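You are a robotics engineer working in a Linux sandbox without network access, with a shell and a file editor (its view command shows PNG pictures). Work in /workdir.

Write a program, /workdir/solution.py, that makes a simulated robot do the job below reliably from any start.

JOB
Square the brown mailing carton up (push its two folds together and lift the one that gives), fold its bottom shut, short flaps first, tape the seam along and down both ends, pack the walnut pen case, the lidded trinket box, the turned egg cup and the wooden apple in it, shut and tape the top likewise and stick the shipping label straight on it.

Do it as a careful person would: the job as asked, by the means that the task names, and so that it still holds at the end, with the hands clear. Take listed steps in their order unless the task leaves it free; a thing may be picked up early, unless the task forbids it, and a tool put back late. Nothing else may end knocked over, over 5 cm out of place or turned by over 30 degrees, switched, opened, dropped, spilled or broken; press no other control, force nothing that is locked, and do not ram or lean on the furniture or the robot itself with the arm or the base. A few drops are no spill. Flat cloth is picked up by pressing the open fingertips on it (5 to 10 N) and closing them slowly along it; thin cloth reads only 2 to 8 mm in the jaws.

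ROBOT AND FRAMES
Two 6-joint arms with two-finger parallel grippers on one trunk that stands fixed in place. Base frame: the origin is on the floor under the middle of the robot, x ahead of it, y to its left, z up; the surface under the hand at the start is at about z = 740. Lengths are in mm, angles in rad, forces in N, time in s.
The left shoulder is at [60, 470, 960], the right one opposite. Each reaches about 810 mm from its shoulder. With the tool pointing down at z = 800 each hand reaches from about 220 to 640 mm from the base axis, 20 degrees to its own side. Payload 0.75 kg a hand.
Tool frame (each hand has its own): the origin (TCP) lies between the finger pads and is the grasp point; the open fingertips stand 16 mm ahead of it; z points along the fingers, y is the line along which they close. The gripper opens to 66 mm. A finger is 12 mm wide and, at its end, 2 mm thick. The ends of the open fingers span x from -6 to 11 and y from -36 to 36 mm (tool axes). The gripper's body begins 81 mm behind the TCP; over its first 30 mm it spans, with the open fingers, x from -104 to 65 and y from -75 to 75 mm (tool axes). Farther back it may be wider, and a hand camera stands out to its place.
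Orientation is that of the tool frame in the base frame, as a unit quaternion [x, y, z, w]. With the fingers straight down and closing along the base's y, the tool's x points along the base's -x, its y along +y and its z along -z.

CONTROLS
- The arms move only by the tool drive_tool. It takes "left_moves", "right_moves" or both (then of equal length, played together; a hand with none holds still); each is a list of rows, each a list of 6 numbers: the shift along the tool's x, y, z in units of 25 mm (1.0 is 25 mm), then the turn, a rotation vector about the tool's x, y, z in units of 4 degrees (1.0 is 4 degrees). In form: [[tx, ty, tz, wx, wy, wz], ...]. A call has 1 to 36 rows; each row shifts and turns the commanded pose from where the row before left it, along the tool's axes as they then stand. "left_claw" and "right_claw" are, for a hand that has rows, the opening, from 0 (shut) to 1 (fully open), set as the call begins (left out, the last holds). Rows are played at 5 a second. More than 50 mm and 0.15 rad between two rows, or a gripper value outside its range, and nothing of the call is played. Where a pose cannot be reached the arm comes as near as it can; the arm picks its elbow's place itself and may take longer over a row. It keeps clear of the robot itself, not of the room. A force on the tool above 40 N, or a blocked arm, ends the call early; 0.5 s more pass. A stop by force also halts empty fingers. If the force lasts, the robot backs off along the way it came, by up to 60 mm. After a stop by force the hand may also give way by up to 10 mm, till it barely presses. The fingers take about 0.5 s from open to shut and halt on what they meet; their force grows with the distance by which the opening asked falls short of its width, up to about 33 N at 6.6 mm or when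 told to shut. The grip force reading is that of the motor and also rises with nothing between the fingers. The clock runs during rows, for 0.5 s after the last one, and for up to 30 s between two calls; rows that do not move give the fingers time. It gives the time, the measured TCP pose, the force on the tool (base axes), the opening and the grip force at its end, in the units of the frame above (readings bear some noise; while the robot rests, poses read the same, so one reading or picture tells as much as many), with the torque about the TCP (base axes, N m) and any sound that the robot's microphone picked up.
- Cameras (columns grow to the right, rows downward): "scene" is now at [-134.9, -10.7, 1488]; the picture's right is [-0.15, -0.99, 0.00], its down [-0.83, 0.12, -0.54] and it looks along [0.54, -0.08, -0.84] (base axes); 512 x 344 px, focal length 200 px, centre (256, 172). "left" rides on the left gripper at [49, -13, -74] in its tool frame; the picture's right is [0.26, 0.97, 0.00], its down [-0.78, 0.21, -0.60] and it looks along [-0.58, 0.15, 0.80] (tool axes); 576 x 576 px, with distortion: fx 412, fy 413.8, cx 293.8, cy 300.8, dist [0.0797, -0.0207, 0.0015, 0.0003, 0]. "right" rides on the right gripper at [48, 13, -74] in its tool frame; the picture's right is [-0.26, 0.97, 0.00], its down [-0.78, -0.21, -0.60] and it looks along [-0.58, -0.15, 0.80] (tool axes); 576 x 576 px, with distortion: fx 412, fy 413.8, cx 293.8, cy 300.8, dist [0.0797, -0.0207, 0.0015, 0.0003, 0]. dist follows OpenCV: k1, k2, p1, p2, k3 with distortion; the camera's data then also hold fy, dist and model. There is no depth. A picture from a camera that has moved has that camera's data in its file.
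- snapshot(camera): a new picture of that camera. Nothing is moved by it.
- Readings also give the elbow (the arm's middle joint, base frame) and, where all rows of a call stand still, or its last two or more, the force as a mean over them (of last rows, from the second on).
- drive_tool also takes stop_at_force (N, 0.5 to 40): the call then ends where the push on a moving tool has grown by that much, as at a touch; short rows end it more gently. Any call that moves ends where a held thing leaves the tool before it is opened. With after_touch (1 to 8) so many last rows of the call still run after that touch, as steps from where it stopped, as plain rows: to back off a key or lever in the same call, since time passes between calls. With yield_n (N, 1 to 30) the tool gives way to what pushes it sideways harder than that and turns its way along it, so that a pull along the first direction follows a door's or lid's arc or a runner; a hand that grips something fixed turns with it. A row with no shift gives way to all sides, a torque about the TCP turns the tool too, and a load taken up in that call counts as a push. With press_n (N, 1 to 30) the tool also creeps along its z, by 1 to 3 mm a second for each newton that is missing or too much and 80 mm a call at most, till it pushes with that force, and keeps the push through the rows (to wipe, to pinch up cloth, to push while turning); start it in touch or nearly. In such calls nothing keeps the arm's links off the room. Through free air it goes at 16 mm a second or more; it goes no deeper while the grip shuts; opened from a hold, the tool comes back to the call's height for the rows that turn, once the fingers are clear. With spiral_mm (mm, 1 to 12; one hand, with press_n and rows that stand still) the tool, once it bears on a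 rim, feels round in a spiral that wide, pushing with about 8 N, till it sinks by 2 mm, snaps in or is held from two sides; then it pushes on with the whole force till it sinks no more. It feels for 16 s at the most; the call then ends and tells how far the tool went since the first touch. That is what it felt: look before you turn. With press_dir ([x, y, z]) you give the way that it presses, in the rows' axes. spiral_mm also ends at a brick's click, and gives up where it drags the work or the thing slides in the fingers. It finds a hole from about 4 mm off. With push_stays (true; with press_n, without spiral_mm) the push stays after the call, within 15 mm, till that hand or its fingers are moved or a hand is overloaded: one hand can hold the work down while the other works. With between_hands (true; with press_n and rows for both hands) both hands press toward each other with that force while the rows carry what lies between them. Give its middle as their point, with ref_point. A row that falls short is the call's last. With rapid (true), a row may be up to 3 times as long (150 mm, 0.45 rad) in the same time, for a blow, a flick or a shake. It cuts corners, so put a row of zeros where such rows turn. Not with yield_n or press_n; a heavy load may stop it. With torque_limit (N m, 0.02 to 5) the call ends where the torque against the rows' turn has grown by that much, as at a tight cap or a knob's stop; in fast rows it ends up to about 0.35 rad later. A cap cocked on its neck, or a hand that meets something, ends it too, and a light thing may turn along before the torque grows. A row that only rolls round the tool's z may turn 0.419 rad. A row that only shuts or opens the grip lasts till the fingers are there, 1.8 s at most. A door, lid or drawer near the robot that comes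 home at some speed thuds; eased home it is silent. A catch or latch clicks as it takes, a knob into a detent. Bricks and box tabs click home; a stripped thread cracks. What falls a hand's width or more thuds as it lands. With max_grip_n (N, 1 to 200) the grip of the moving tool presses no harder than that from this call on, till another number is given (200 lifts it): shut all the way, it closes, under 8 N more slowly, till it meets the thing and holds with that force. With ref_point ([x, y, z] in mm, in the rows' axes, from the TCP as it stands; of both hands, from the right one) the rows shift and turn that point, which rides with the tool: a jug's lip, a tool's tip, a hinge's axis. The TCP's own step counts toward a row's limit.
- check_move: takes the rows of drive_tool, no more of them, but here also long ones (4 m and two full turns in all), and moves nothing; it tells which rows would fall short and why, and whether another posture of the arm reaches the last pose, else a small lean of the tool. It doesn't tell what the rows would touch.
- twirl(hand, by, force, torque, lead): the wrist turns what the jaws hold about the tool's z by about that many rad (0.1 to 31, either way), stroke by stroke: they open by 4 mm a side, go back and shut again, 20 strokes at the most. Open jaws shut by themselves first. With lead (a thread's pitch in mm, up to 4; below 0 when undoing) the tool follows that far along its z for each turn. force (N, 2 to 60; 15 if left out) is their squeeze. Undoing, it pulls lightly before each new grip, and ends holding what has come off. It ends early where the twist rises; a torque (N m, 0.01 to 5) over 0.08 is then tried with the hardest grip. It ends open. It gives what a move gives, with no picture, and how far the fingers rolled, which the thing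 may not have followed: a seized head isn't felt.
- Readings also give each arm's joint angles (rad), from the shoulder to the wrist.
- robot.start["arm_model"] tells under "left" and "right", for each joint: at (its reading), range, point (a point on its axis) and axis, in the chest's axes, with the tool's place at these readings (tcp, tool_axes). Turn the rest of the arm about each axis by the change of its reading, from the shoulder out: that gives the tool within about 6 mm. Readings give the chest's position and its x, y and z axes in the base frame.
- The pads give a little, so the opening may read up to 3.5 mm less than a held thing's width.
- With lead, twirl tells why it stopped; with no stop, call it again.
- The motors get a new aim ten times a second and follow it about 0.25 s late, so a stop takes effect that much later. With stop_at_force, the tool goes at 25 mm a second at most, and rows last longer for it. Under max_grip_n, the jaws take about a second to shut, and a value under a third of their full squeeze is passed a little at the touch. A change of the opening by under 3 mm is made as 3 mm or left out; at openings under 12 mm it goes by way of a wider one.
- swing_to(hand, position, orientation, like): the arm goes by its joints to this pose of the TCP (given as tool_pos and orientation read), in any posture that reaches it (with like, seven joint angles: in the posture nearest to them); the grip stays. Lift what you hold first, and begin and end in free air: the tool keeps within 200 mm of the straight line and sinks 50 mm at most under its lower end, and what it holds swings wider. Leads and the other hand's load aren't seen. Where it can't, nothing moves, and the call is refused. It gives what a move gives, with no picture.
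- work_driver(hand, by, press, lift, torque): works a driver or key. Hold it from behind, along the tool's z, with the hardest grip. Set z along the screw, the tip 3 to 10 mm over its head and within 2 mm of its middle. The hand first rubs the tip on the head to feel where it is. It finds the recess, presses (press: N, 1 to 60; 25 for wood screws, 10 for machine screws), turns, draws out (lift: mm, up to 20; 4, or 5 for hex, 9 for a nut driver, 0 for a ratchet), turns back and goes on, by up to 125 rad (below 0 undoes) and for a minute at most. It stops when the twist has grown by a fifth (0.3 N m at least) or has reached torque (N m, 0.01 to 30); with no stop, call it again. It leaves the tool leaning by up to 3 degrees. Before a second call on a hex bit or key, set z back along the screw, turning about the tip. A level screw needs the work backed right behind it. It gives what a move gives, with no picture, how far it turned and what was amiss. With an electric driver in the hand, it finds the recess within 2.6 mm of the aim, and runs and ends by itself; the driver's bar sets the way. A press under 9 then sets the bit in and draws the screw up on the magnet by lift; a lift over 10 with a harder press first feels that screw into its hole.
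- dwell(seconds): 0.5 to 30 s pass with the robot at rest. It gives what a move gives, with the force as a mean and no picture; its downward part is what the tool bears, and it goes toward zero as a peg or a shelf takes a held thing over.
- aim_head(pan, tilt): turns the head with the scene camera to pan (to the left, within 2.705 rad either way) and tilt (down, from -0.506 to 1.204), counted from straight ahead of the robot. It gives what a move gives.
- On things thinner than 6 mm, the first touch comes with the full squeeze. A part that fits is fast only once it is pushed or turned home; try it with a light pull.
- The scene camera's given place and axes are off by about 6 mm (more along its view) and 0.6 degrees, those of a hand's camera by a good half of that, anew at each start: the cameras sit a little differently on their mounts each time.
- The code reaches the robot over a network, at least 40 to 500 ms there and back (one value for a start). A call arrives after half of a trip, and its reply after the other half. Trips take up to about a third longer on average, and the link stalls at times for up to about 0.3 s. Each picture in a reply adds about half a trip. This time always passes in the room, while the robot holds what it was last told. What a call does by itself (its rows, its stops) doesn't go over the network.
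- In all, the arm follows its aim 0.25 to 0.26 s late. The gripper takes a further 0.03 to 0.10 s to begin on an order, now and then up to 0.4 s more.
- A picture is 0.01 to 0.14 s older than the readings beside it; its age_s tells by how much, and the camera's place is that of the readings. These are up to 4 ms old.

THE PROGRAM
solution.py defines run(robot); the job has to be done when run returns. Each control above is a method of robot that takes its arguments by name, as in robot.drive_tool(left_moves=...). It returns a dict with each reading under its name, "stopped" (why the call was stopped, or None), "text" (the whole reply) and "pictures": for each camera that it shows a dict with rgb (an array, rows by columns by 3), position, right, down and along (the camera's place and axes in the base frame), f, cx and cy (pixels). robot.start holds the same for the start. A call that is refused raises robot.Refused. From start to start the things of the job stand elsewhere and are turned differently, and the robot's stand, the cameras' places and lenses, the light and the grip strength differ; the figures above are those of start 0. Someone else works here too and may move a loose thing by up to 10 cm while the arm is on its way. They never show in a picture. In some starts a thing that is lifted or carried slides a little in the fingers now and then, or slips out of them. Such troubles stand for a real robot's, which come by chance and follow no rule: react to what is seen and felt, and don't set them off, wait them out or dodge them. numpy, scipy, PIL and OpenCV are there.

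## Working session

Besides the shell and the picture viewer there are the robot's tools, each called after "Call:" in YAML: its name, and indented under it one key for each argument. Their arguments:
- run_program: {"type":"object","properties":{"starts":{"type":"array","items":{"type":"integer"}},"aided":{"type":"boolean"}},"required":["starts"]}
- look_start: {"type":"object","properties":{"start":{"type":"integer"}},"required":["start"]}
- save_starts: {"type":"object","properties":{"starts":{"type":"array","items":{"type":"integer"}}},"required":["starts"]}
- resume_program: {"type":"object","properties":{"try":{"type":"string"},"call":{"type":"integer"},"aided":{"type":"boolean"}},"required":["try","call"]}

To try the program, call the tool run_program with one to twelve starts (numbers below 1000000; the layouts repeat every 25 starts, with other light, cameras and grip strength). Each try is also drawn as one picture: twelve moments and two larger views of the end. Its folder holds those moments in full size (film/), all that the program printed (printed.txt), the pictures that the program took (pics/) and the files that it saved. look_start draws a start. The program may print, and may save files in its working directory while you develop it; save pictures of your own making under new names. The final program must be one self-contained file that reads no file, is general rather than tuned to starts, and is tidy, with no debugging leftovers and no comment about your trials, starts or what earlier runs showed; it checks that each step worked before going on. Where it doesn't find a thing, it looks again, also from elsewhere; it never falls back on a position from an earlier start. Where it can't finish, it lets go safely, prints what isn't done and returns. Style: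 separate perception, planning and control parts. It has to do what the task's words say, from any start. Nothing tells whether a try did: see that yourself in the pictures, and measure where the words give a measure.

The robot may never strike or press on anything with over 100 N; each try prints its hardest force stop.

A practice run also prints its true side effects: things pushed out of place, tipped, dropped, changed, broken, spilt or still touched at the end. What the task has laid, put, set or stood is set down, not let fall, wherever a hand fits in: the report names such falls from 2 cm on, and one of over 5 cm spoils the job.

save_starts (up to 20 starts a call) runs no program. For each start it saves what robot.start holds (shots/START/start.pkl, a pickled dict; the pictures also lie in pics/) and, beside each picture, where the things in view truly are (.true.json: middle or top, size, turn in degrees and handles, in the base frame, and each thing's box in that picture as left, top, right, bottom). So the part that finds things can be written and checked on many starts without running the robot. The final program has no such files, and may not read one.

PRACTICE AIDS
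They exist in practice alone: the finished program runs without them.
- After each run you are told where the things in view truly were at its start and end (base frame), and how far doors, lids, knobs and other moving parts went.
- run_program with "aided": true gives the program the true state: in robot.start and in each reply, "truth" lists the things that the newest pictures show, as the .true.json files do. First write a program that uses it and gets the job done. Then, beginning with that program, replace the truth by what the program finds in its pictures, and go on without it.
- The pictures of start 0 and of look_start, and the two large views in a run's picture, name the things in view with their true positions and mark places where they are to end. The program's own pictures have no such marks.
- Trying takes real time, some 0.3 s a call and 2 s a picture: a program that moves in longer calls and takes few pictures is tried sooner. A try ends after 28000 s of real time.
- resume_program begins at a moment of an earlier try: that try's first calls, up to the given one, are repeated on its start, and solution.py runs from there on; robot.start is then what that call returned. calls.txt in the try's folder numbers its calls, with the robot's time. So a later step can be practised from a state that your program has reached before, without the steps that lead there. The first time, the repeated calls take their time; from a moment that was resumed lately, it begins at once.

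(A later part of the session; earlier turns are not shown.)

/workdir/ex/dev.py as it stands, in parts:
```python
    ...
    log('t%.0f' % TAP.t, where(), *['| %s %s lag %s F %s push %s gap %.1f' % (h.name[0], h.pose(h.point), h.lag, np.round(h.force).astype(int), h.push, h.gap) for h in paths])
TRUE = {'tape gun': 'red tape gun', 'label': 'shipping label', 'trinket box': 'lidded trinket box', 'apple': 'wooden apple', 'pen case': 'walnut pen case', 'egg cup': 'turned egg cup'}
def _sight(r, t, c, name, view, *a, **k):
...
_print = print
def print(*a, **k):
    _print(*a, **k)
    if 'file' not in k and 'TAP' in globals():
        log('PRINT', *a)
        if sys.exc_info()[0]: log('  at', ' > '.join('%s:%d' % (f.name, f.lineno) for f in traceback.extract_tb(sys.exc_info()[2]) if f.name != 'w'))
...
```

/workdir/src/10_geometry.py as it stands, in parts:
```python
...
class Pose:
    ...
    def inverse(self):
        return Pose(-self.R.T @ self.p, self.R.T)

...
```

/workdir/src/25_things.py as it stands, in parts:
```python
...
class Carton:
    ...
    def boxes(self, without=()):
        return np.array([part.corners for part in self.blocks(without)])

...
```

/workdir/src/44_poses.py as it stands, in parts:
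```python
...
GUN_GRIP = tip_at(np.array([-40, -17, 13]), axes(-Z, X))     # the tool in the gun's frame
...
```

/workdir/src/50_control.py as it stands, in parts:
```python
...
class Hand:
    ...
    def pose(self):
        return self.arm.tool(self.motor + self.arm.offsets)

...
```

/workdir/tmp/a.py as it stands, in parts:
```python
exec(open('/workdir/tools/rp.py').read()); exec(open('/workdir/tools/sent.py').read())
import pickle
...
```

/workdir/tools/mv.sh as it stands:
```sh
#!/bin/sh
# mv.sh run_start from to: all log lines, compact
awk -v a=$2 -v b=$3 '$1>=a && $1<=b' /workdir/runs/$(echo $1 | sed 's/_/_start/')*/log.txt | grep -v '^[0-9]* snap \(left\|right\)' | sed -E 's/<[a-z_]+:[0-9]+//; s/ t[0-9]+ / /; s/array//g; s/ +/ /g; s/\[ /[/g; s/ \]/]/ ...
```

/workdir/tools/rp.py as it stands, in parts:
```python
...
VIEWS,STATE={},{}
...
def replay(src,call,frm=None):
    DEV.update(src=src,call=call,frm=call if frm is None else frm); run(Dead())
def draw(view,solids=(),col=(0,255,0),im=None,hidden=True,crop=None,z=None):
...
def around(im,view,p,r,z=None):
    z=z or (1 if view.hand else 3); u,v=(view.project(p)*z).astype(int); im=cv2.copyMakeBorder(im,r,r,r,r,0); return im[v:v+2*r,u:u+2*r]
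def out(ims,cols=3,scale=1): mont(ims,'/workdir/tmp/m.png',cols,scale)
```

View /workdir/tmp/m.png

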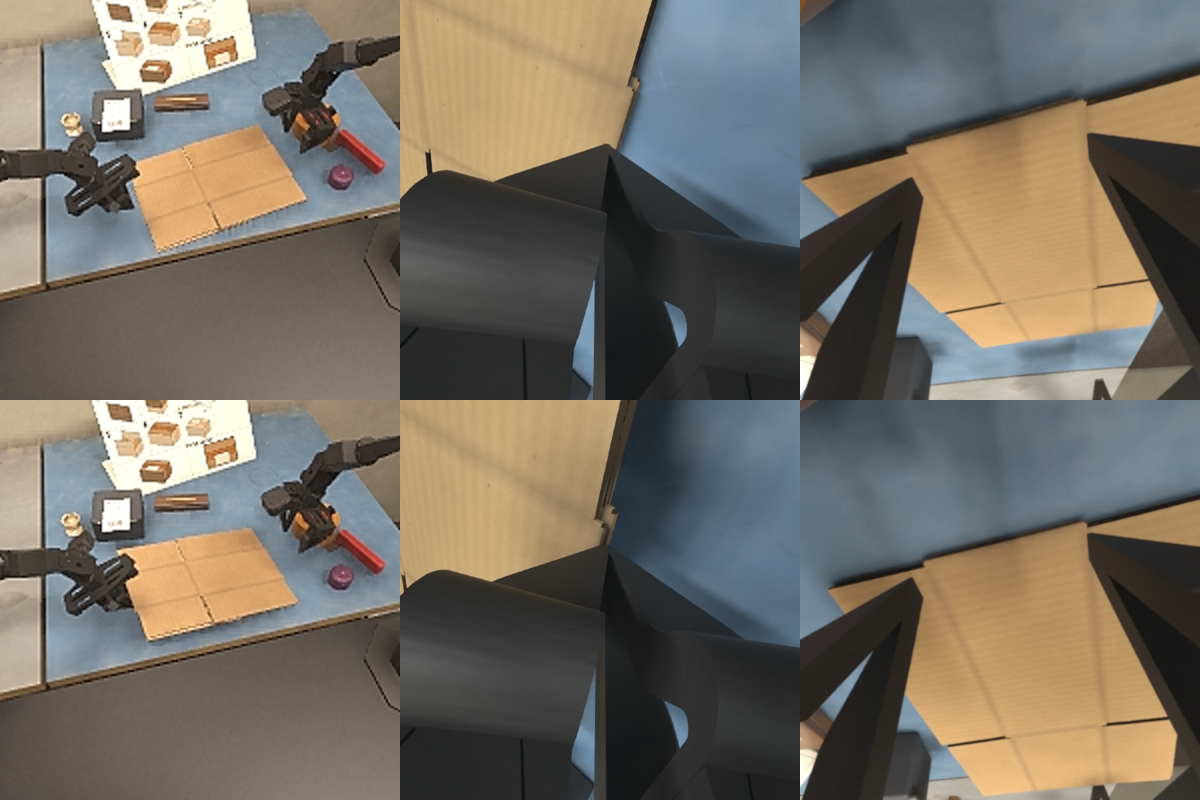

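```bash
cd /workdir
tools/mv.sh 066_6 192 243 | cut -c1-175
```

```text
192 park:1979| l [330 326 1189] lag [1 -0 -1] F [0 0 -2] gap 0
193 claw:1887| l [330 327 1189] lag [1 -1 -2] F [0 0 -1] gap 65
194 park:1979| r [311 -472 1185] lag [1 2 -1] F [2 0 -1] gap 65
195 snap scene rbf=0 rw=92
197 TRACK track_lean:2347 [415 -132 813] yaw -89 lean 92 [0 0 0 0] err [2 0 -0] spread 0 yaw 0 0s
197 STEP 3 stand it bottom up t360
198 snap scene rbf=0 rw=92
200 TRACK stand_up:2431 [415 -132 813] yaw -89 lean 92 [0 0 0 0] err [2 0 -0] spread 0 yaw 0 0s
200 WAY stand the carton up room 19 cost 0 right
201 begin:1961| r [262 -135 894] lag [2 4 -1] F [-1 0 2] gap 55
202 stand_up:2433| r [368 -131 886] lag [0 2 -1] F [0 -2 3] gap 55
203 settle:1884| r [369 -130 886] lag [-0 0 -1] F [-1 -3 2] gap 55
204 settle:1884| r [368 -129 887] lag [-0 -0 -2] F [0 1 -2] gap 55
205 settle:1884| r [367 -130 881] lag [0 0 3] F [1 0 1] gap 55
206 settle:1884| r [368 -129 885] lag [-0 -0 -0] F [1 0 -3] gap 55
207 claw:1887| r [368 -128 887] lag [-0 -0 -2] F [0 -1 0] gap 2
208 stand_up:2438| r [366 -131 930] lag [1 1 -0] F [1 3 -4] gap 2
209 stand_up:2439| r [413 -24 924] lag [3 -0 1] F [-5 -6 -3] gap 2
210 stand_up:2440| r [414 -24 912] lag [3 -0 -1] F [6 7 2] gap 2
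211 settle:1884| r [416 -25 911] lag [0 0 -0] F [-5 -5 2] gap 2
212 claw:1887| r [417 -25 910] lag [-0 0 0] F [3 3 1] gap 44
213 stand_up:2444| r [410 -32 1014] lag [1 3 -1] F [4 5 1] gap 44
214 park:1979| r [309 -472 1183] lag [3 1 0] F [2 -1 1] gap 44
215 claw:1887| r [308 -471 1183] lag [4 1 0] F [2 0 2] gap 66
216 snap scene bbf=0 fbf=0 lbf=-0 rbf=0
218 TRACK stand_up:2446 [364 -73 861] yaw -49 lean 86 [0 0 0 0] err [-1 3 0] spread 0 yaw -1 0s
218 STEP 4 fold the bottom shut t393
219 snap scene bbf=0 fbf=0 lbf=-0 rbf=0
221 TRACK fold_flaps:2512 [364 -73 861] yaw -49 lean 86 [-2 0 0 0] err [-1 3 0] spread 0 yaw -1 1s
221 WAY fold the near short flap room 15 cost 0 left
221 WAY fold the far short flap room 8 cost 0 right
222 begin:1961| r [441 -192 998] lag [-0 -1 -1] F [-2 -1 1] gap 66
223 begin:1961| l [249 23 959] lag [1 0 -2] F [-1 2 1] gap 0
224 trace:1869| l [252 18 959] lag [2 0 -0] F [0 2 1] push [0 0 -1] gap 0| r [435 -190 1000] lag [0 1 -1] F [5 1 -2] push [-1 -1 -0] gap 66
225 trace:1869| l [259 13 960] lag [-0 -1 0] F [-2 3 1] push [0 -0 -2] gap 0| r [429 -183 1000] lag [1 1 1] F [4 3 -1] push [-0 -0 -1] gap 66
226 trace:1869| l [263 8 957] lag [-0 -1 2] F [0 1 -1] push [1 -0 -2] gap 0| r [424 -175 1003] lag [0 1 -1] F [5 1 -1] push [0 0 -0] gap 66
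227 trace:1869| l [266 2 959] lag [0 -0 1] F [-2 1 -1] push [1 -1 -0] gap 0| r [421 -171 1002] lag [-1 4 0] F [5 0 0] push [1 1 -1] gap 65
228 trace:1869| l [268 -2 962] lag [2 0 -1] F [-2 1 -4] push [1 -1 0] gap 0| r [417 -165 1001] lag [-2 5 1] F [6 -2 0] push [1 2 -1] gap 66
229 trace:1869| l [271 -6 963] lag [2 -0 -4] F [-2 2 -2] push [1 -1 -0] gap 0| r [412 -158 1002] lag [-2 5 -0] F [7 -1 0] push [1 4 -0] gap 66
230 trace:1869| l [274 -8 960] lag [2 -1 -1] F [-4 4 -1] push [2 -2 -3] gap 0| r [406 -150 1000] lag [-1 3 -1] F [6 -2 1] push [1 6 -1] gap 66
231 trace:1869| l [280 -12 962] lag [-1 -2 -3] F [-3 6 2] push [3 -3 -4] gap 0| r [399 -139 997] lag [-0 0 0] F [7 -2 0] push [1 7 -2] gap 66
232 trace:1869| l [280 -15 954] lag [0 -1 2] F [-4 6 2] push [3 -4 -6] gap 0| r [393 -131 996] lag [1 -1 -2] F [7 -1 2] push [1 7 -2] gap 66
233 trace:1869| l [283 -19 953] lag [0 -0 0] F [-3 7 0] push [3 -5 -4] gap 0| r [391 -129 995] lag [-1 2 -6] F [6 -2 6] push [1 7 -3] gap 65
234 trace:1869| l [286 -22 950] lag [0 -1 1] F [-5 8 2] push [4 -5 -4] gap 0| r [390 -125 993] lag [-5 5 -8] F [8 -4 7] push [1 8 -7] gap 65
235 trace:1869| l [286 -25 949] lag [1 -0 1] F [-5 9 0] push [4 -6 -3] gap 0| r [388 -121 990] lag [-7 6 -10] F [7 -5 9] push [-0 9 -12] gap 66
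236 trace:1869| l [291 -25 947] lag [-1 -2 -0] F [-5 7 1] push [5 -6 -2] gap 0| r [383 -112 985] lag [-6 2 -11] F [8 -6 7] push [-2 11 -12] gap 66
237 trace:1869| l [294 -28 946] lag [-4 -1 -2] F [-5 9 2] push [4 -7 -2] gap 0| r [379 -106 979] lag [-5 1 -11] F [9 -6 7] push [-4 11 -12] gap 66
238 trace:1869| l [295 -29 945] lag [-4 -1 -5] F [-3 11 5] push [4 -7 -4] gap 0| r [376 -102 974] lag [-6 1 -14] F [5 -12 20] push [-6 10 -12] gap 66
239 trace:1869| l [298 -30 943] lag [-5 -1 -6] F [-3 11 10] push [3 -7 -7] gap 0| r [375 -100 972] lag [-8 3 -18] F [7 -12 24] push [-8 8 -12] gap 66
240 trace:1869| l [299 -31 941] lag [-7 -0 -8] F [0 7 14] push [1 -7 -11] gap 0| r [374 -98 969] lag [-9 4 -24] F [8 -12 26] push [-9 7 -12] gap 66
241 trace:1869| l [300 -30 937] lag [-7 -1 -9] F [2 7 15] push [0 -7 -12] gap 0| r [372 -96 966] lag [-9 5 -29] F [6 -14 30] push [-9 6 -12] gap 66
242 trace:1869| l [300 -30 934] lag [-7 -2 -10] F [2 10 17] push [-1 -6 -12] gap 0| r [372 -95 963] lag [-10 5 -35] F [2 -18 35] push [-10 6 -12] gap 66
243 STOP stopped in row 1 (right hand): the force on the tool passed its limit at 40 N (the readings are from after the stop); the commanded pose is now the measured one
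243 trace:1869| l [300 -30 934] lag [0 0 0] F [-2 4 4] gap 0| r [373 -95 963] lag [0 0 0] F [0 0 4] gap 66
243 PRINT Trouble with the step 'fold the bottom shut': the move was stopped (stopped in row 1 (right hand): the force on the tool passed its limit at 40 N (the readings are f
243 at attempt:2769 > <lambda>:2709 > fold_flaps:2516 > trace:1869 > follow:1799
243 PRINT failed at call 243
```

```bash
cd /workdir && ls runs/066_start6/film/; grep -h 'TRACK \(stand_up\|fold_flaps\|track_lean\)' runs/066_start{2,6,8}/log.txt runs/061_start{6,8}/log.txt runs/059_start4/log.txt | sed 's/array//g; s/  */ /g' | cut -c1-130; sed -n '/def folding_short/,/def holding_shut/p' src/46_planner.py
```

```text
00_0s.png
01_35s.png
02_87s.png
03_92s.png
04_126s.png
05_186s.png
06_214s.png
07_281s.png
08_344s.png
09_381s.png
10_417s.png
11_453s.png
178 TRACK track_lean:2347<square_up:2417 [ 387.5 -206.3 745.9] yaw -96.4 lean 2.0 [0. 0. 0. 0.] err [ 1.3 -0.2 -0.3] spread 0.0 ya
217 TRACK track_lean:2347<square_up:2421 [ 405.6 -118.1 813.4] yaw -95.6 lean 91.5 [0. 0. 0. 0.] err [ 1.4 2.6 -0.3] spread 0.0 ya
220 TRACK stand_up:2431<attempt:2769 [ 405.6 -118.1 813.4] yaw -95.6 lean 91.6 [0. 0. 0. 0.] err [ 1.4 2.5 -0.3] spread 0.0 yaw 0.
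234 TRACK stand_up:2446<attempt:2769 [363.4 -69.7 861.8] yaw -48.2 lean 86.8 [0. 0. 0. 0.] err [0.4 0.6 0.8] spread 0.0 yaw 0.1 0.
237 TRACK fold_flaps:2512<attempt:2769 [363.5 -69.8 861.8] yaw -48.2 lean 86.8 [-1. 0. 0. 0.] err [0.4 0.6 0.8] spread 0.0 yaw 0.1
268 TRACK fold_flaps:2521<attempt:2769 [359.4 -69.6 861.8] yaw -47.3 lean 86.8 [-1. 98. 0. 98.] err [0.1 1. 0.8] spread 1.8 yaw 0.
284 TRACK fold_flaps:2532<attempt:2769 [359.4 -68.8 861.8] yaw -47.2 lean 86.9 [-1. 88. 62. 88.] err [0.6 1.1 0.8] spread 1.4 yaw 
308 TRACK fold_flaps:2542<attempt:2769 [362.1 -68.2 861.8] yaw -47.1 lean 91.4 [50. 88. 38. 88.] err [0.8 1.2 0.8] spread 0.9 yaw 
457 TRACK stand_up:2431<attempt:2769 [ 386. -131.3 813.4] yaw -65.9 lean 90.0 [0. 0. 0. 0.] err [2. 2.2 0.1] spread 0.0 yaw 0.4 0.
475 TRACK stand_up:2446<attempt:2769 [365.9 -73.7 792.2] yaw -48.5 lean 90.0 [0. 0. 0. 0.] err [0.1 1.5 0.2] spread 0.0 yaw 0.8 0.
160 TRACK track_lean:2347<square_up:2417 [ 409.4 -221.7 745.9] yaw -90.1 lean 2.0 [0. 0. 0. 0.] err [ 1.9 -0.5 -0.3] spread 0.0 ya
197 TRACK track_lean:2347<square_up:2421 [ 415.8 -132.4 813.3] yaw -89.4 lean 92.8 [0. 0. 0. 0.] err [ 2.1 0.3 -0.5] spread 0.9 ya
200 TRACK stand_up:2431<attempt:2769 [ 415.7 -132.5 813.3] yaw -89.4 lean 92.7 [0. 0. 0. 0.] err [ 2.1 0.2 -0.4] spread 0.9 yaw 0.
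218 TRACK stand_up:2446<attempt:2769 [364.2 -73.8 861.8] yaw -49.3 lean 86.1 [0. 0. 0. 0.] err [-1.7 3.9 0.8] spread 0.0 yaw -1.5 
221 TRACK fold_flaps:2512<attempt:2769 [364.5 -73.7 861.8] yaw -49.5 lean 86.3 [-2. 0. 0. 0.] err [-1.3 3.8 0.8] spread 0.0 yaw -1
203 TRACK track_lean:2347<square_up:2417 [ 396.2 -181.4 745.9] yaw -82.7 lean 2.0 [0. 0. 0. 0.] err [-1.5 -0. -0.3] spread 0.0 yaw
241 TRACK track_lean:2347<square_up:2421 [ 392.5 -100. 813.4] yaw -81.8 lean 91.7 [0. 0. 0. 0.] err [-1. 0.9 -0.3] spread 0.0 yaw 
244 TRACK stand_up:2431<attempt:2769 [ 392.5 -100. 813.4] yaw -81.7 lean 91.8 [0. 0. 0. 0.] err [-1. 0.8 -0.3] spread 0.0 yaw 0.6 
262 TRACK stand_up:2446<attempt:2769 [365.5 -72.4 861.8] yaw -47.9 lean 87.9 [0. 0. 0. 0.] err [-1.1 0. 0.8] spread 0.0 yaw 0.4 0.
265 TRACK fold_flaps:2512<attempt:2769 [365.5 -72.6 861.8] yaw -47.8 lean 88.0 [3. 0. 1. 0.] err [-0.9 -0.3 0.8] spread 0.0 yaw 0.
296 TRACK fold_flaps:2521<attempt:2769 [361.8 -72.4 861.8] yaw -48.0 lean 87.0 [ 3. 98. 1. 98.] err [-4. -0. 0.8] spread 1.0 yaw 0
313 TRACK fold_flaps:2532<attempt:2769 [358.6 -75.8 861.8] yaw -49.2 lean 88.5 [ 3. 88. 62. 88.] err [-1.4 1.5 0. ] spread 1.2 yaw
337 TRACK fold_flaps:2542<attempt:2769 [361.7 -77.8 861.8] yaw -48.3 lean 91.3 [50. 88. 38. 88.] err [-2.4 0.1 0.8] spread 1.1 yaw
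159 TRACK stand_up:2345<attempt:2675 [ 418.2 -133.9 813.3] yaw -89.0 lean 93.2 [0. 0. 0. 0.] err [ 1.5 -0.5 -0.5] spread 1.1 yaw 0
180 TRACK stand_up:2360<attempt:2675 [367.2 -75.4 861.8] yaw -49.5 lean 86.6 [0. 0. 0. 0.] err [-1.5 2.6 0.8] spread 0.0 yaw -1.6 
183 TRACK fold_flaps:2426<attempt:2675 [367.5 -75.9 861.8] yaw -49.4 lean 87.1 [40. 0. 0. 0.] err [-0.7 1.6 0.8] spread 0.0 yaw -1
173 TRACK stand_up:2345<attempt:2675 [ 375.7 -120.5 813.4] yaw -71.7 lean 91.9 [0. 0. 0. 0.] err [-0.4 1.2 -0.3] spread 0.0 yaw 0.
193 TRACK stand_up:2360<attempt:2675 [365.7 -74.5 861.8] yaw -47.6 lean 88.1 [0. 0. 0. 0.] err [-1.7 0.5 0.8] spread 0.0 yaw 0.6 0
196 TRACK fold_flaps:2426<attempt:2675 [366. -74.4 861.8] yaw -47.5 lean 88.0 [2. 0. 2. 0.] err [-1.3 0.5 0.8] spread 0.0 yaw 0.8 
227 TRACK fold_flaps:2435<attempt:2675 [360.8 -74.4 861.8] yaw -47.0 lean 87.0 [ 2. 98. 2. 98.] err [-3.5 0.4 0.8] spread 1.2 yaw 
246 TRACK fold_flaps:2446<attempt:2675 [348.1 -82.3 861.8] yaw -49.0 lean 89.2 [ 2. 88. 62. 88.] err [-0.9 1.7 -0.2] spread 1.5 ya
270 TRACK fold_flaps:2456<attempt:2675 [366. -84. 861.8] yaw -45.4 lean 91.4 [50. 88. 38. 88.] err [-2.5 0. 0.8] spread 1.8 yaw 0.
395 TRACK stand_up:2316<attempt:2642 [ 385.1 -135.4 813.4] yaw -66.6 lean 90.0 [0. 0. 0. 0.] err [1.6 0.3 0.3] spread 0.2 yaw -0.3
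415 TRACK stand_up:2331<attempt:2642 [363.3 -75.1 792.2] yaw -48.0 lean 90.0 [0. 0. 0. 0.] err [ 0.4 -0.6 0.2] spread 0.0 yaw 0.3 
    def folding_short(self, carton):
        """The strokes that fold both short flaps: the left with shut fingers, the right with one
        of its open ones, so that it ends as a wedge between the flaps."""
        angles, parts = (-25, -10, 10, 30, 50, 70, 92), carton.blocks(without=[1, 3])
        shut, spread = [], []
        for sign, most in itertools.product(SIGNS, (80, 70, 60)):
            stages = zip(angles, (52, 50, 48, 47, 46, 44, 42), np.minimum((80, 80, 75, 58, 46, 42, 42), most))
            shut.append((0.5 * (80 - most), flap_stroke(carton, 3, 22, stages, sign * X), None))
            stages = zip(angles, (58, 58, 58, 59, 60, 62, 63), np.minimum((80, 80, 72, 55, 36, 16, 0), most))
            spread.append((0.5 * (80 - most), flap_stroke(carton, 1, -22, stages, sign * X, sign * 34), None))
        parts = [part for part in parts if part.size[0] > SHORT + 10]
        return (self.way("fold the near short flap", [self.left], shut, 0, parts),
                self.way("fold the far short flap", [self.right], spread, FULL_GAP, parts))

    def pinching_long(self, carton):
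        """The left hand's pinch on the end of its long flap, which folds that over the short ones."""
        options = []
        for side, sign in itertools.product((90, 70, 100), SIGNS):
            spot = ry(side * DEG) @ [0, 0, -26] + [LONG / 2 - 2.5, 0, FLAP - 14 * (side / 90) ** 2]
            poses = [flap_pinch(carton, 2, angle, spot[::2], side, sign)
                     for angle in [*np.linspace(carton.flaps[0, 2] / DEG, 62, 9), 40]]
            options.append((0.15 * abs(90 - side), [poses[0].backed(45)] + poses + [poses[-1].backed(45)], None))
        return self.way("pinch the long flap", [self.left], options, 24)

    def pushing_long(self, carton):
        """The right hand's stroke that folds the other long flap."""
        angles = np.linspace(min(carton.flaps[0, 0] / DEG, 30) - 16, 92, 9)
        stages = list(zip(angles, np.linspace(56, 52, 9), np.clip(85 - angles, 10, 36)))
        return self.way("fold the long flap", [self.right],
                        [(0, flap_stroke(carton, 0, -55, stages, sign * Y), None) for sign in SIGNS], 24)

    def pressing_long(self, carton):
        """The left hand's stroke that presses its half folded long flap home."""
        angles = np.linspace(15, 91, 7)
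        stages = list(zip(angles, [54] * 7, np.clip(85 - angles, 5, 45)))
        return self.way("press the long flap", [self.left],
                        [(0, flap_stroke(carton, 2, 60, stages, sign * X), None) for sign in SIGNS], 0)

    def holding_shut(self, carton):
```

```bash
cd /workdir && python3 -c "
import cv2
a=cv2.imread('runs/066_start6/film/10_417s.png'); print(a.shape); cv2.imwrite('tmp/m.png',a)"; tools/mv.sh 066_2 238 265 | cut -c1-175;  grep -h '^2\(2[0-9]\|3[0-9]\) t' runs/066_start6/log.txt | awk '{print $1,$2}' | tr '\n' ' '
```

```text
(400, 640, 3)
238 begin:1961| r [442 -187 996] lag [0 -1 -0] F [-3 -1 1] gap 66
239 begin:1961| l [248 26 960] lag [-1 -0 -3] F [-1 4 1] gap 0
240 trace:1869| l [251 19 958] lag [0 0 0] F [-1 2 0] push [-0 -0 -2] gap 0| r [438 -183 1000] lag [-0 0 -1] F [5 2 -2] push [-0 -0 0] gap 66
241 trace:1869| l [255 13 960] lag [1 -0 0] F [-1 3 2] push [-0 -0 -1] gap 0| r [432 -176 1001] lag [0 0 0] F [5 1 -1] push [-0 -0 -0] gap 66
242 trace:1869| l [259 10 958] lag [0 -1 1] F [0 2 -1] push [0 -0 -1] gap 0| r [426 -168 1001] lag [1 -0 0] F [5 1 -1] push [-0 -0 -0] gap 66
243 trace:1869| l [263 4 959] lag [0 -0 1] F [-2 2 -3] push [0 -1 -0] gap 0| r [424 -166 1003] lag [-2 3 -0] F [5 0 0] push [0 -0 0] gap 66
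244 trace:1869| l [264 0 960] lag [3 -1 -0] F [-2 1 -3] push [1 -1 0] gap 0| r [419 -159 1003] lag [-3 4 -0] F [7 -1 0] push [-0 0 -0] gap 66
245 trace:1869| l [269 -4 963] lag [1 0 -3] F [-2 2 -2] push [2 -3 -0] gap 0| r [414 -153 1001] lag [-3 4 -0] F [7 -2 0] push [-1 1 -0] gap 66
246 trace:1869| l [272 -7 962] lag [1 -1 -3] F [-4 4 0] push [2 -3 -2] gap 0| r [405 -142 1001] lag [-0 0 -1] F [7 -1 2] push [-2 3 -1] gap 66
247 trace:1869| l [276 -11 963] lag [0 -1 -5] F [-4 5 1] push [3 -4 -4] gap 0| r [400 -136 998] lag [-0 1 -1] F [7 -1 2] push [-1 3 -2] gap 66
248 trace:1869| l [278 -14 958] lag [0 -1 -1] F [-3 5 5] push [3 -4 -7] gap 0| r [395 -129 994] lag [-0 0 -0] F [7 -1 1] push [-2 3 -3] gap 66
249 trace:1869| l [281 -17 956] lag [0 -0 -1] F [-3 4 6] push [3 -5 -8] gap 0| r [389 -122 989] lag [0 0 0] F [7 -1 1] push [-2 3 -3] gap 66
250 trace:1869| l [284 -21 954] lag [-0 -0 -1] F [-3 5 5] push [4 -5 -9] gap 0| r [384 -117 984] lag [0 0 0] F [6 -2 1] push [-2 4 -3] gap 66
251 trace:1869| l [287 -24 951] lag [-0 0 -0] F [-3 4 6] push [3 -6 -11] gap 0| r [379 -112 980] lag [0 1 0] F [3 -3 1] push [-1 4 -3] gap 66
252 trace:1869| l [288 -25 948] lag [-1 -0 -1] F [-2 3 6] push [3 -5 -11] gap 0| r [375 -105 975] lag [1 -0 -1] F [3 -2 0] push [-0 5 -3] gap 66
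253 trace:1869| l [290 -26 945] lag [-1 -0 -1] F [-2 4 6] push [3 -5 -12] gap 0| r [374 -101 971] lag [-1 -0 -4] F [2 -5 1] push [-0 5 -4] gap 66
254 trace:1869| l [292 -27 939] lag [-2 -1 0] F [-1 3 5] push [3 -5 -12] gap 0| r [365 -92 964] lag [3 -4 -3] F [0 -5 3] push [-1 5 -7] gap 66
255 trace:1869| l [292 -28 935] lag [-1 -1 0] F [0 4 4] push [2 -6 -11] gap 0| r [363 -88 952] lag [3 -4 1] F [-1 -3 4] push [-1 4 -9] gap 66
256 trace:1869| l [293 -29 931] lag [-2 -1 1] F [0 0 6] push [2 -6 -11] gap 0| r [360 -86 944] lag [3 -4 1] F [-2 -3 3] push [-0 2 -8] gap 66
257 trace:1869| l [293 -29 928] lag [-1 -0 -0] F [2 -2 6] push [2 -6 -10] gap 0| r [358 -84 937] lag [3 -3 -0] F [-2 -1 4] push [-0 1 -7] gap 66
258 trace:1869| l [293 -29 924] lag [-1 -1 0] F [2 -1 6] push [1 -6 -10] gap 0| r [357 -83 928] lag [2 -2 0] F [-4 -2 4] push [0 0 -7] gap 65
259 trace:1869| l [293 -29 921] lag [-1 -1 1] F [2 -1 5] push [1 -7 -10] gap 0| r [357 -82 923] lag [2 -2 0] F [-3 0 4] push [0 0 -7] gap 65
260 trace:1869| l [293 -29 920] lag [-1 -1 1] F [3 -1 5] push [1 -7 -10] gap 0| r [357 -82 922] lag [2 -2 1] F [-4 -3 4] push [1 -0 -7] gap 65
261 trace:1869| r [357 -85 924] lag [-2 1 0] F [2 6 2] push [1 -0 -6] gap 65
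262 trace:1869| r [355 -86 925] lag [-4 4 -0] F [3 5 2] push [1 -0 -6] gap 66
263 trace:1869| r [354 -87 920] lag [-4 5 0] F [4 3 2] push [0 0 -6] gap 66
264 trace:1869| r [350 -83 914] lag [-0 1 2] F [1 1 3] push [0 2 -6] gap 66
265 trace:1869| r [349 -81 910] lag [0 -0 0] F [1 -1 4] push [0 2 -4] gap 66
222 t401 223 t409 224 t410 225 t411 226 t412 227 t413 228 t414 229 t415 230 t416 231 t418 232 t419 233 t420 234 t421 235 t422 236 t424 237 t425 238 t426 239 t427 
```

View /workdir/tmp/m.png

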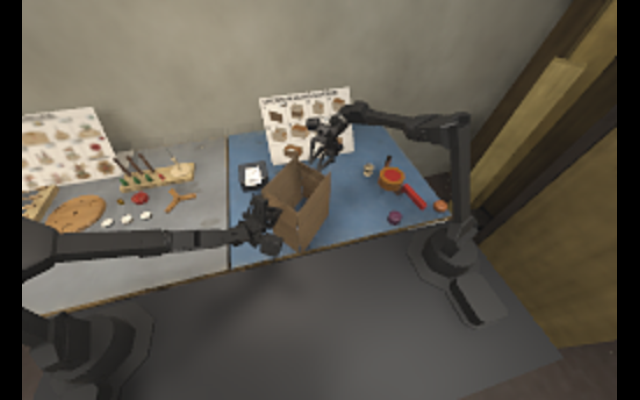

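```bash
cd /workdir && python3 - <<'E'
exec(open('/workdir/tools/rp.py').read())
replay('066_6',221)
v=VIEWS[219]; c=JOB.cell.carton
a=cv2.imread('/workdir/runs/066_start6/film/10_417s.png')[:,22:618]; a=cv2.resize(a,(512*5,344*5),interpolation=cv2.INTER_CUBIC)
a=(255*(a/255.)**.7).astype(np.uint8)
b=draw(v,c.boxes(),im=a.copy(),z=5)
out([around(x,v,c.pose.p+60*Z,300,5) for x in (a,b)],2)
E
```

```text
ended at call 221
```

View /workdir/tmp/m.png

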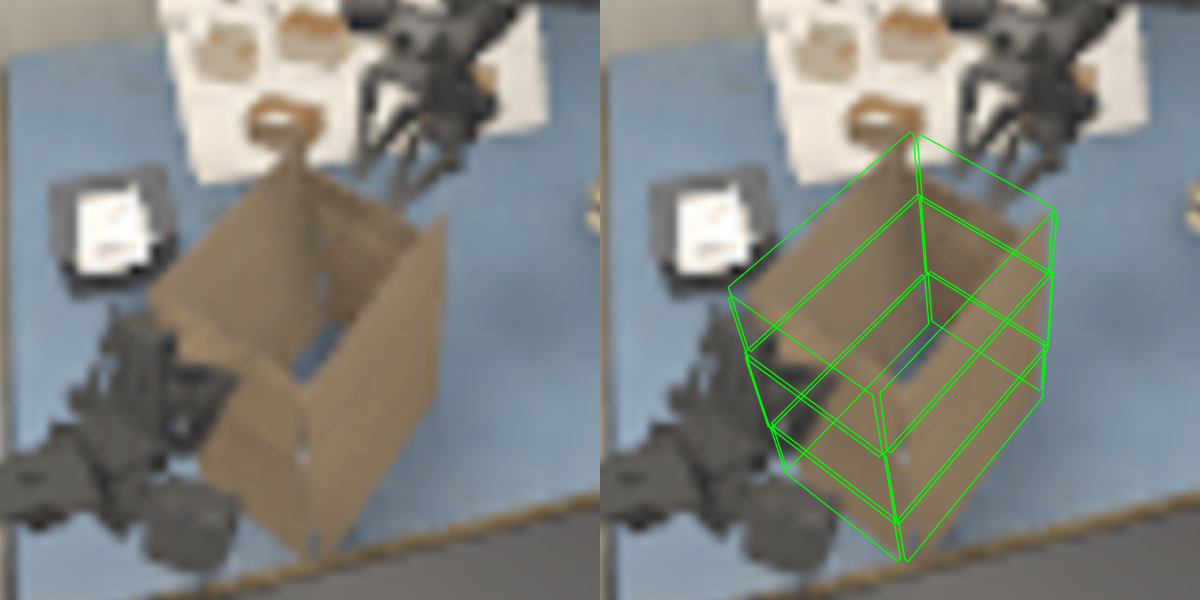

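```bash
cd /workdir && tools/mv.sh 066_6 244 255 | cut -c1-150; echo; tools/mv.sh 066_8 366 412 | cut -c1-150
```

```text
244 TEXT stops so far: 1, the hardest at 40 N
244 release:2212| r [374 -96 963] lag [-0 0 -0] F [2 2 2] gap 66
245 TEXT stops so far: 1, the hardest at 40 N
245 claw:1887| r [374 -96 963] lag [-0 0 -0] F [2 2 2] gap 66
246 TEXT stops so far: 1, the hardest at 40 N
246 release:2221| r [368 -98 1050] lag [2 -0 -2] F [-2 -2 -1] gap 66
247 TEXT stops so far: 1, the hardest at 40 N
247 park:1979| r [313 -472 1178] lag [-0 1 4] F [3 -1 2] gap 66
248 TEXT stops so far: 1, the hardest at 40 N
248 release:2212| l [300 -30 934] lag [0 0 -0] F [0 0 0] gap 0
249 TEXT stops so far: 1, the hardest at 40 N
249 claw:1887| l [300 -30 935] lag [0 0 -0] F [0 -1 -1] gap 0
250 TEXT stops so far: 1, the hardest at 40 N
250 release:2221| l [274 3 1002] lag [0 -1 0] F [2 -3 -1] gap 0
251 TEXT stops so far: 1, the hardest at 40 N
251 park:1979| l [332 328 1187] lag [-0 -2 0] F [0 0 -3] gap 0
252 TEXT heard: thud
252 TEXT stops so far: 1, the hardest at 40 N
252 claw:1887| l [331 328 1190] lag [0 -2 -2] F [1 0 -2] gap 66
253 snap scene bbf=-35 btf=0 bw=110 lbf=-1 ltf=0 lw=70 rbf=24 rtf=1 rw=70
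255 TRACK FAILED fold_flaps:2512
255 PRINT Trouble with the step 'fold the bottom shut': the carton isn't as it should be.
255 at attempt:2769 > <lambda>:2709 > fold_flaps:2512 > track:2097
255 PRINT failed at call 255
255 PRINT ended at call 255

366 begin:1961| r [395 -521 878] lag [-1 -1 1] F [0 0 2] gap 50
367 settle:1884| r [393 -523 878] lag [-0 -0 0] F [3 -1 0] gap 50
368 SIGHT tape gun right True [432 -498] 14 err [5 0] 1 age 0 0s
368 WAY take the tape gun room 38 cost 0 right
369 begin:1961| r [396 -523 879] lag [-1 -1 -0] F [-4 1 0] gap 50
370 take_gun:2179| r [395 -523 802] lag [-0 -1 1] F [0 0 1] gap 50
371 settle:1884| r [395 -524 804] lag [-0 -1 -0] F [4 0 -2] gap 50
372 settle:1884| r [393 -525 803] lag [0 0 0] F [0 0 1] gap 50
373 take_gun:2181| r [394 -524 769] lag [0 -0 -0] F [1 0 2] gap 50
374 claw:1887| r [394 -524 768] lag [0 -0 0] F [1 0 7] gap 21
375 take_gun:2185| r [435 -558 904] lag [-4 -4 3] F [0 0 -6] gap 21
375 WAY tape the seam room 37 cost 6 right
376 begin:1961| r [599 -653 1172] lag [-2 0 3] F [0 -1 -3] gap 21
378 begin:1961| r [491 -226 1028] lag [2 -1 9] F [0 1 -3] gap 21
379 settle:1884| r [491 -225 1032] lag [3 -1 5] F [-1 -1 -8] gap 21
380 settle:1884| r [496 -229 1038] lag [-1 2 -0] F [0 0 -6] gap 21
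381 settle:1884| r [496 -228 1040] lag [-1 1 -2] F [3 1 -5] gap 21
382 settle:1884| r [493 -227 1037] lag [0 0 1] F [3 2 -7] gap 21
383 snap scene bbf=90 bw=90 fbf=90 ftf=1 lbf=90 ltf=-0 lw=90 rbf=90
383 TRACK run_tape:2572 [351 -89 861] yaw -43 lean 90 [90 90 90 90] err [-1 -0 0] spread 1 yaw 1 0s
384 snap scene bbf=90 bw=90 fbf=90 ftf=1 lbf=90 ltf=-0 lw=90 rbf=90
385 HELD (([-0, 0 , 3]), ([0 , -5, -0])) 0s
385 WAY tape the seam room 38 cost 6 right
386 roll:2591| r [444 -182 850] lag [2 3 5] F [-3 0 -4] push [0 0 0] gap 21
387 roll:2591| r [443 -174 855] lag [0 -1 0] F [-3 -1 -3] push [1 1 1] gap 21
388 roll:2591| r [442 -173 855] lag [-0 -0 0] F [3 0 -5] push [1 0 2] gap 21
389 roll:2591| r [435 -168 858] lag [4 -3 -2] F [6 -3 -8] push [-2 3 2] gap 22
390 roll:2591| r [435 -167 858] lag [4 -3 -2] F [7 -4 -7] push [-2 4 1] gap 22
391 roll:2591| r [433 -168 859] lag [6 -3 6] F [4 -2 -7] push [-2 4 0] gap 22
392 roll:2591| r [433 -165 873] lag [5 -6 2] F [2 -2 -7] push [-1 4 2] gap 22
393 roll:2591| r [433 -164 887] lag [5 -6 -0] F [2 -2 -8] push [-2 4 3] gap 22
394 run_tape:2602| r [444 -181 881] lag [4 1 5] F [-4 -1 -3] gap 22
395 roll:2591| r [446 -178 852] lag [-0 0 3] F [4 0 -7] push [1 0 1] gap 22
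396 roll:2591| r [443 -176 856] lag [-0 0 -0] F [-3 0 -2] push [1 0 2] gap 22
397 roll:2591| r [440 -172 856] lag [1 -2 -0] F [3 1 -6] push [1 0 2] gap 22
398 roll:2591| r [433 -165 859] lag [5 -5 -3] F [7 -3 -6] push [-3 5 2] gap 22
399 roll:2591| r [433 -165 859] lag [5 -5 -3] F [8 -3 -6] push [-3 5 1] gap 22
400 roll:2591| r [430 -166 859] lag [8 -5 6] F [6 -2 -7] push [-3 5 0] gap 22
401 roll:2591| r [429 -164 873] lag [10 -6 2] F [3 -2 -9] push [-2 5 1] gap 23
402 roll:2591| r [431 -162 885] lag [8 -9 1] F [2 -2 -8] push [-2 6 2] gap 23
403 run_tape:2602| r [445 -179 882] lag [3 -0 4] F [-3 1 -2] gap 23
404 roll:2591| r [446 -180 850] lag [0 1 5] F [4 0 -7] push [1 -0 1] gap 22
405 roll:2591| r [444 -176 856] lag [-0 0 -1] F [-4 1 -2] push [1 0 2] gap 22
406 roll:2591| r [442 -174 856] lag [0 -0 -0] F [3 0 -6] push [1 0 2] gap 22
407 roll:2591| r [431 -163 857] lag [8 -8 -1] F [8 -3 -6] push [-4 6 2] gap 23
408 roll:2591| r [430 -163 857] lag [8 -8 -1] F [8 -3 -6] push [-4 6 1] gap 23
409 roll:2591| r [427 -163 862] lag [12 -8 3] F [5 -2 -8] push [-4 6 1] gap 23
410 roll:2591| r [426 -160 874] lag [12 -10 1] F [3 -3 -8] push [-4 6 2] gap 23
411 roll:2591| r [427 -160 886] lag [12 -11 0] F [3 -3 -8] push [-3 6 2] gap 23
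412 run_tape:2602| r [443 -179 882] lag [4 0 4] F [-4 -1 -2] gap 23
412 PRINT Trouble with the step 'tape the bottom': the tape doesn't catch.
412 at attempt:2769 > tape:2753 > run_tape:2604
412 PRINT failed at call 412
412 PRINT ended at call 412
```

```bash
cd /workdir && ls runs/066_start8/ runs/066_start8/film | tr '\n' ' '; python3 -c "
import cv2
a=cv2.imread('runs/066_start8/film.png'); print(a.shape); h=a.shape[0]; cv2.imwrite('tmp/m.png',a[int(h*0.58):])"; grep -h 'heard' runs/066_start2/log.txt | head -12 | tr '\n' ';'; tools/mv.sh 066_2 352 372 | cut -c1-120
```

```text
runs/066_start8/: calls.txt ck_00_0000.pkl ck_01_0043.pkl ck_02_0200.pkl ck_03_0241.pkl ck_04_0262.pkl ck_05_0351.pkl film film.png log.txt parent.json pics printed.txt rec.pkl solution.py  runs/066_start8/film: 00_0s.png 01_53s.png 02_98s.png 03_149s.png 04_225s.png 05_325s.png 06_384s.png 07_459s.png 08_498s.png 09_606s.png 10_681s.png 11_752s.png (1000, 1280, 3)
366 TEXT heard: rip;367 TEXT heard: rip;370 TEXT heard: rip;374 TEXT heard: rip;381 TEXT heard: rip;382 TEXT heard: rip;383 TEXT heard: rip;384 TEXT heard: rip;385 TEXT heard: rip;386 TEXT heard: rip;387 TEXT heard: rip;388 TEXT heard: rip;352 begin:1961| r [572 -362 1141] lag [0 1 3] F [0 0 -2] gap 21
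354 begin:1961| r [497 -216 1030] lag [0 0 8] F [0 -1 -2] gap 21
355 settle:1884| r [498 -216 1031] lag [-0 0 7] F [1 0 -7] gap 21
356 settle:1884| r [497 -216 1038] lag [0 -0 -0] F [1 0 -7] gap 21
357 snap scene bbf=90 btf=0 bw=90 fbf=90 lbf=90 ltf=0 lw=90 rbf=90
357 TRACK run_tape:2572 [353 -79 861] yaw -42 lean 90 [90 90 90 90] err [1 -1 0] spread 1 yaw 0 0s
358 snap scene bbf=90 btf=0 bw=90 fbf=90 lbf=90 ltf=0 lw=90 rbf=90
359 HELD (([3, 0 , 0]), ([-0 , -1, 0])) 0s
359 WAY tape the seam room 38 cost 6 right
360 roll:2591| r [447 -168 849] lag [2 1 6] F [-2 0 -3] push [0 0 -0] gap 21
361 roll:2591| r [446 -165 854] lag [-0 1 1] F [-2 0 -2] push [1 0 1] gap 21
362 roll:2591| r [444 -162 855] lag [0 -1 0] F [2 0 -5] push [1 0 2] gap 21
363 roll:2591| r [439 -158 857] lag [2 -2 -1] F [7 -2 -8] push [-2 3 2] gap 21
364 roll:2591| r [439 -158 857] lag [2 -2 -1] F [6 -2 -7] push [-2 3 1] gap 21
365 roll:2591| r [437 -159 860] lag [4 -1 5] F [5 -2 -9] push [-2 4 1] gap 22
366 TEXT heard: rip
366 roll:2591| r [439 -157 873] lag [2 -2 2] F [4 -2 -7] push [-1 4 2] gap 22
367 TEXT heard: rip
367 roll:2591| r [439 -157 886] lag [2 -3 -0] F [2 -3 -8] push [-2 4 3] gap 22
368 roll:2591| r [438 -157 901] lag [3 -3 -1] F [6 -2 -6] push [-1 3 3] gap 22
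369 roll:2591| r [439 -156 907] lag [2 -4 2] F [8 -2 -7] push [-1 3 2] gap 22
370 TEXT heard: rip
370 run_tape:2608| r [432 -149 921] lag [4 -7 -3] F [6 -2 -3] push [-1 3 2] gap 22
371 run_tape:2608| r [423 -142 925] lag [13 -13 -6] F [2 1 -5] push [-2 3 2] gap 22
372 run_tape:2614| r [418 -140 923] lag [4 -2 2] F [4 1 0] push [0 0 -4] gap 22
```

View /workdir/tmp/m.png

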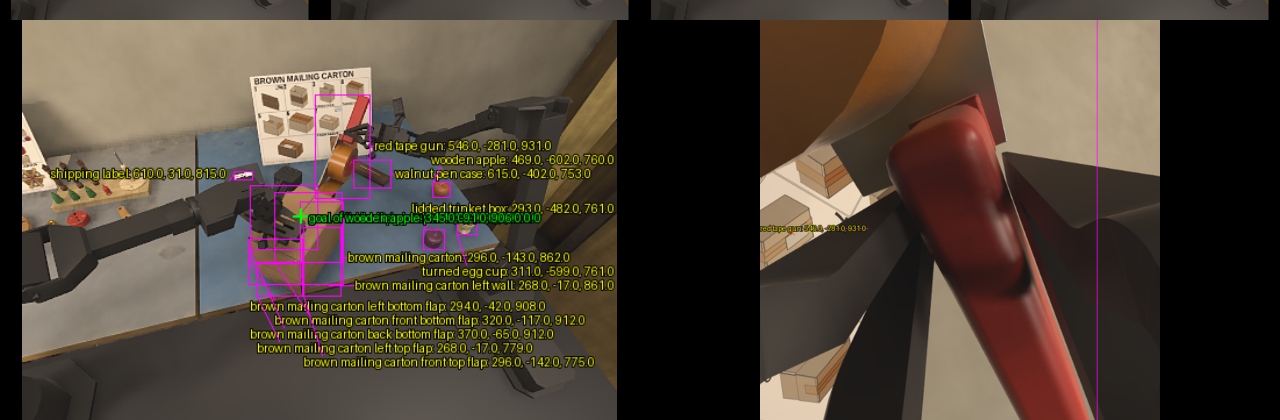

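```bash
cd /workdir && cat > tmp/a.py <<'E'
exec(open('/workdir/tools/rp.py').read())
for run,n in (('066_8',385),('066_2',359)):
    replay(run,n); c=JOB.cell; h=c.right
    T=TAP.T['red tape gun']; _print({k:v for k,v in T.items()})
    G=h.pose@h.held[1]; G0=h.pose@GUN_GRIP.inverse()
    _print('fit',G.p,'nominal',G0.p,'truth',TAP.W(T['centre']),'centre of model',G([0,0,29]),G0([0,0,29]))
    _print(G.R, c.carton.pose.R[:,1])
E
python3 tmp/a.py; sed -n '/^def fit_held/,/^def [a-z_]*(.*/p' src/34_finding.py; grep -n 'GUN\b\|ROLLER' src/25_things.py
```

```text
def fit_held(views, looks, tool, held, others=()):
    """The pose on the tool of a thing that may have slid or turned between the fingers, or None."""

    def changed(x):
        return held.turned(x[2] * Y, FINGERTIP * Z).shifted([x[0], 0, x[1]])

    fits = [fit_outlines(views, lambda x: placed_looks(looks, tool @ changed(x)), [0, slid, turned * DEG],
                         [6, 12, 0.25], 6, others) for slid in (0, 12) for turned in range(-72, 33, 8)]
    x, error, found = max(fits, key=lambda fit: fit[2])
    return changed(x) if found > 0.42 and max(error[:2]) < 3 else None


def fit_carton(views, carton, others=(), loose=(), slack=16.0):
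145:ROLLER, ROLLER_RADIUS = np.array([141.5, -50.7, 29.0]), 12.0
158:GUN = THINGS["tape gun"]Traceback (most recent call last):
  File "/workdir/tmp/a.py", line 3, in <module>
    replay(run,n); c=JOB.cell; h=c.right
    ~~~~~~^^^^^^^
  File "<string>", line 13, in replay
TypeError: 'str' object is not callable
```

```bash
cd /workdir && sed -i 's/for run,n in/for rn,n in/; s/replay(run,n)/replay(rn,n)/' tmp/a.py && python3 tmp/a.py; sed -n 125,169p src/25_things.py
```

```text
ended at call 385
{'name': 'red tape gun', 'centre': [498.0, -237.0, 990.0], 'size': [307.0, 125.0, 58.0], 'yaw': 102.0, 'tilt': 96, 'foot_top_z': [826.0, 1154.0], 'handles': [[490.0, -243.0, 1085.0]], 'n': 385}
fit [ 522.9 -211.2  991.8] nominal [ 520.5 -213.5  991.1] truth [ 503.1 -235.6  990. ] centre of model [ 502.5 -231.6  989.1] [ 500.3 -234.3  991.1]
[[-0.1  0.7 -0.7]
 [ 0.2 -0.7 -0.7]
 [-1.  -0.2 -0.1]] [0.7 0.7 0. ]
ended at call 359
{'name': 'red tape gun', 'centre': [501.0, -224.0, 990.0], 'size': [307.0, 125.0, 58.0], 'yaw': 128.0, 'tilt': 92, 'foot_top_z': [827.0, 1154.0], 'handles': [[499.0, -226.0, 1086.0]], 'n': 359}
fit [ 523.8 -200.6  989.3] nominal [ 524.1 -201.1  992.5] truth [ 503.6 -223.   990. ] centre of model [ 503.9 -221.7  988.8] [ 504.3 -222.3  992.6]
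[[-0.1  0.7 -0.7]
 [ 0.1 -0.7 -0.7]
 [-1.  -0.2 -0. ]] [0.7 0.7 0. ]
        self.width, self.hold, self.depth = width, hold, depth
        self.skin = np.concatenate([part.skin for part in blocks])

    def blocks_at(self, pose):
        return [part.placed(pose) for part in self.blocks]


def round_item(width, height, colour, profiles, hold, depth):
    return Thing([block([-width / 2, -width / 2, 0], [width / 2, width / 2, height], width / 2)],
                 {colour: [lathe(profile) for profile in profiles]}, 0.0, width, hold, depth)


def blocks_of(things, without=()):
    """The blocks of things ({name: pose})."""
    return [part for name, pose in things.items() if name not in without for part in THINGS[name].blocks_at(pose)]


PEN_CASE = block([-72, -20, 0], [72, 20, 26])
LABEL, FEEDER_TOP = block([-50, -30, -0.2], [50, 30, 0]), 75.0
HANDLE = block([-153, -27, 15], [-24, -6, 43])
ROLLER, ROLLER_RADIUS = np.array([141.5, -50.7, 29.0]), 12.0
THINGS = {
    "tape gun": Thing([block([-154, -28, 13], [-20, -5, 45]), block([-19, -46, 0], [91, 64, 56], 54),
                       block([60, -63, 0], [154, -20, 56])],
                      {"red": [HANDLE.corners, lathe([(37, 53)], 36, 9.5)],
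                       "tape": [lathe([(54, 5), (54, 53)], 36, 9.5)]}, 2 * np.pi, 21),
    "label": Thing([block([-27, -61, 0], [94, 61, FEEDER_TOP]), LABEL.placed(Pose(Z * FEEDER_TOP))],
                   {"white": [LABEL.corners + Z * FEEDER_TOP]}, 2 * np.pi),
    "trinket box": round_item(52, 43, "purple", [[(25, 0), (26, 27), (23, 34), (4, 43)]], 22, 9),
    "apple": round_item(54, 41, "orange", [[(13, 0), (23, 7), (27, 19), (24, 31), (15, 38)]], 19, 8),
    "pen case": Thing([PEN_CASE], {"walnut": [PEN_CASE.corners]}, np.pi, 40, 19, 8),
    "egg cup": round_item(44, 42, "pale", [[(19, 0), (19, 4), (8, 14)], [(8, 12), (18, 24), (22, 42)]], 39, 13)}
ITEMS = ("pen case", "trinket box", "egg cup", "apple")
GUN = THINGS["tape gun"]

TABLE_TOP = block([-400, -1500, 600], [1500, 1500, TABLE])
STAND = [block([-400, -800, 770], [186, 800, 826]),      # the robot's platform, and its shoulders
         *[block([-15, y - 75, 826], [135, y + 75, 990], 75) for y in (-470, 470)]]
UNSEEN = block([0, -900, TABLE], [900, 900, 850])        # what things may fill till they are found


def backdrop(things):
    """The room behind the farthest of the things, where the board with the instructions stands."""
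    front = max([560.0] + [part.corners[:, 0].max() for part in blocks_of(things)]) + 45
    return block([front, -900, TABLE], [1100, 900, 1050])
```

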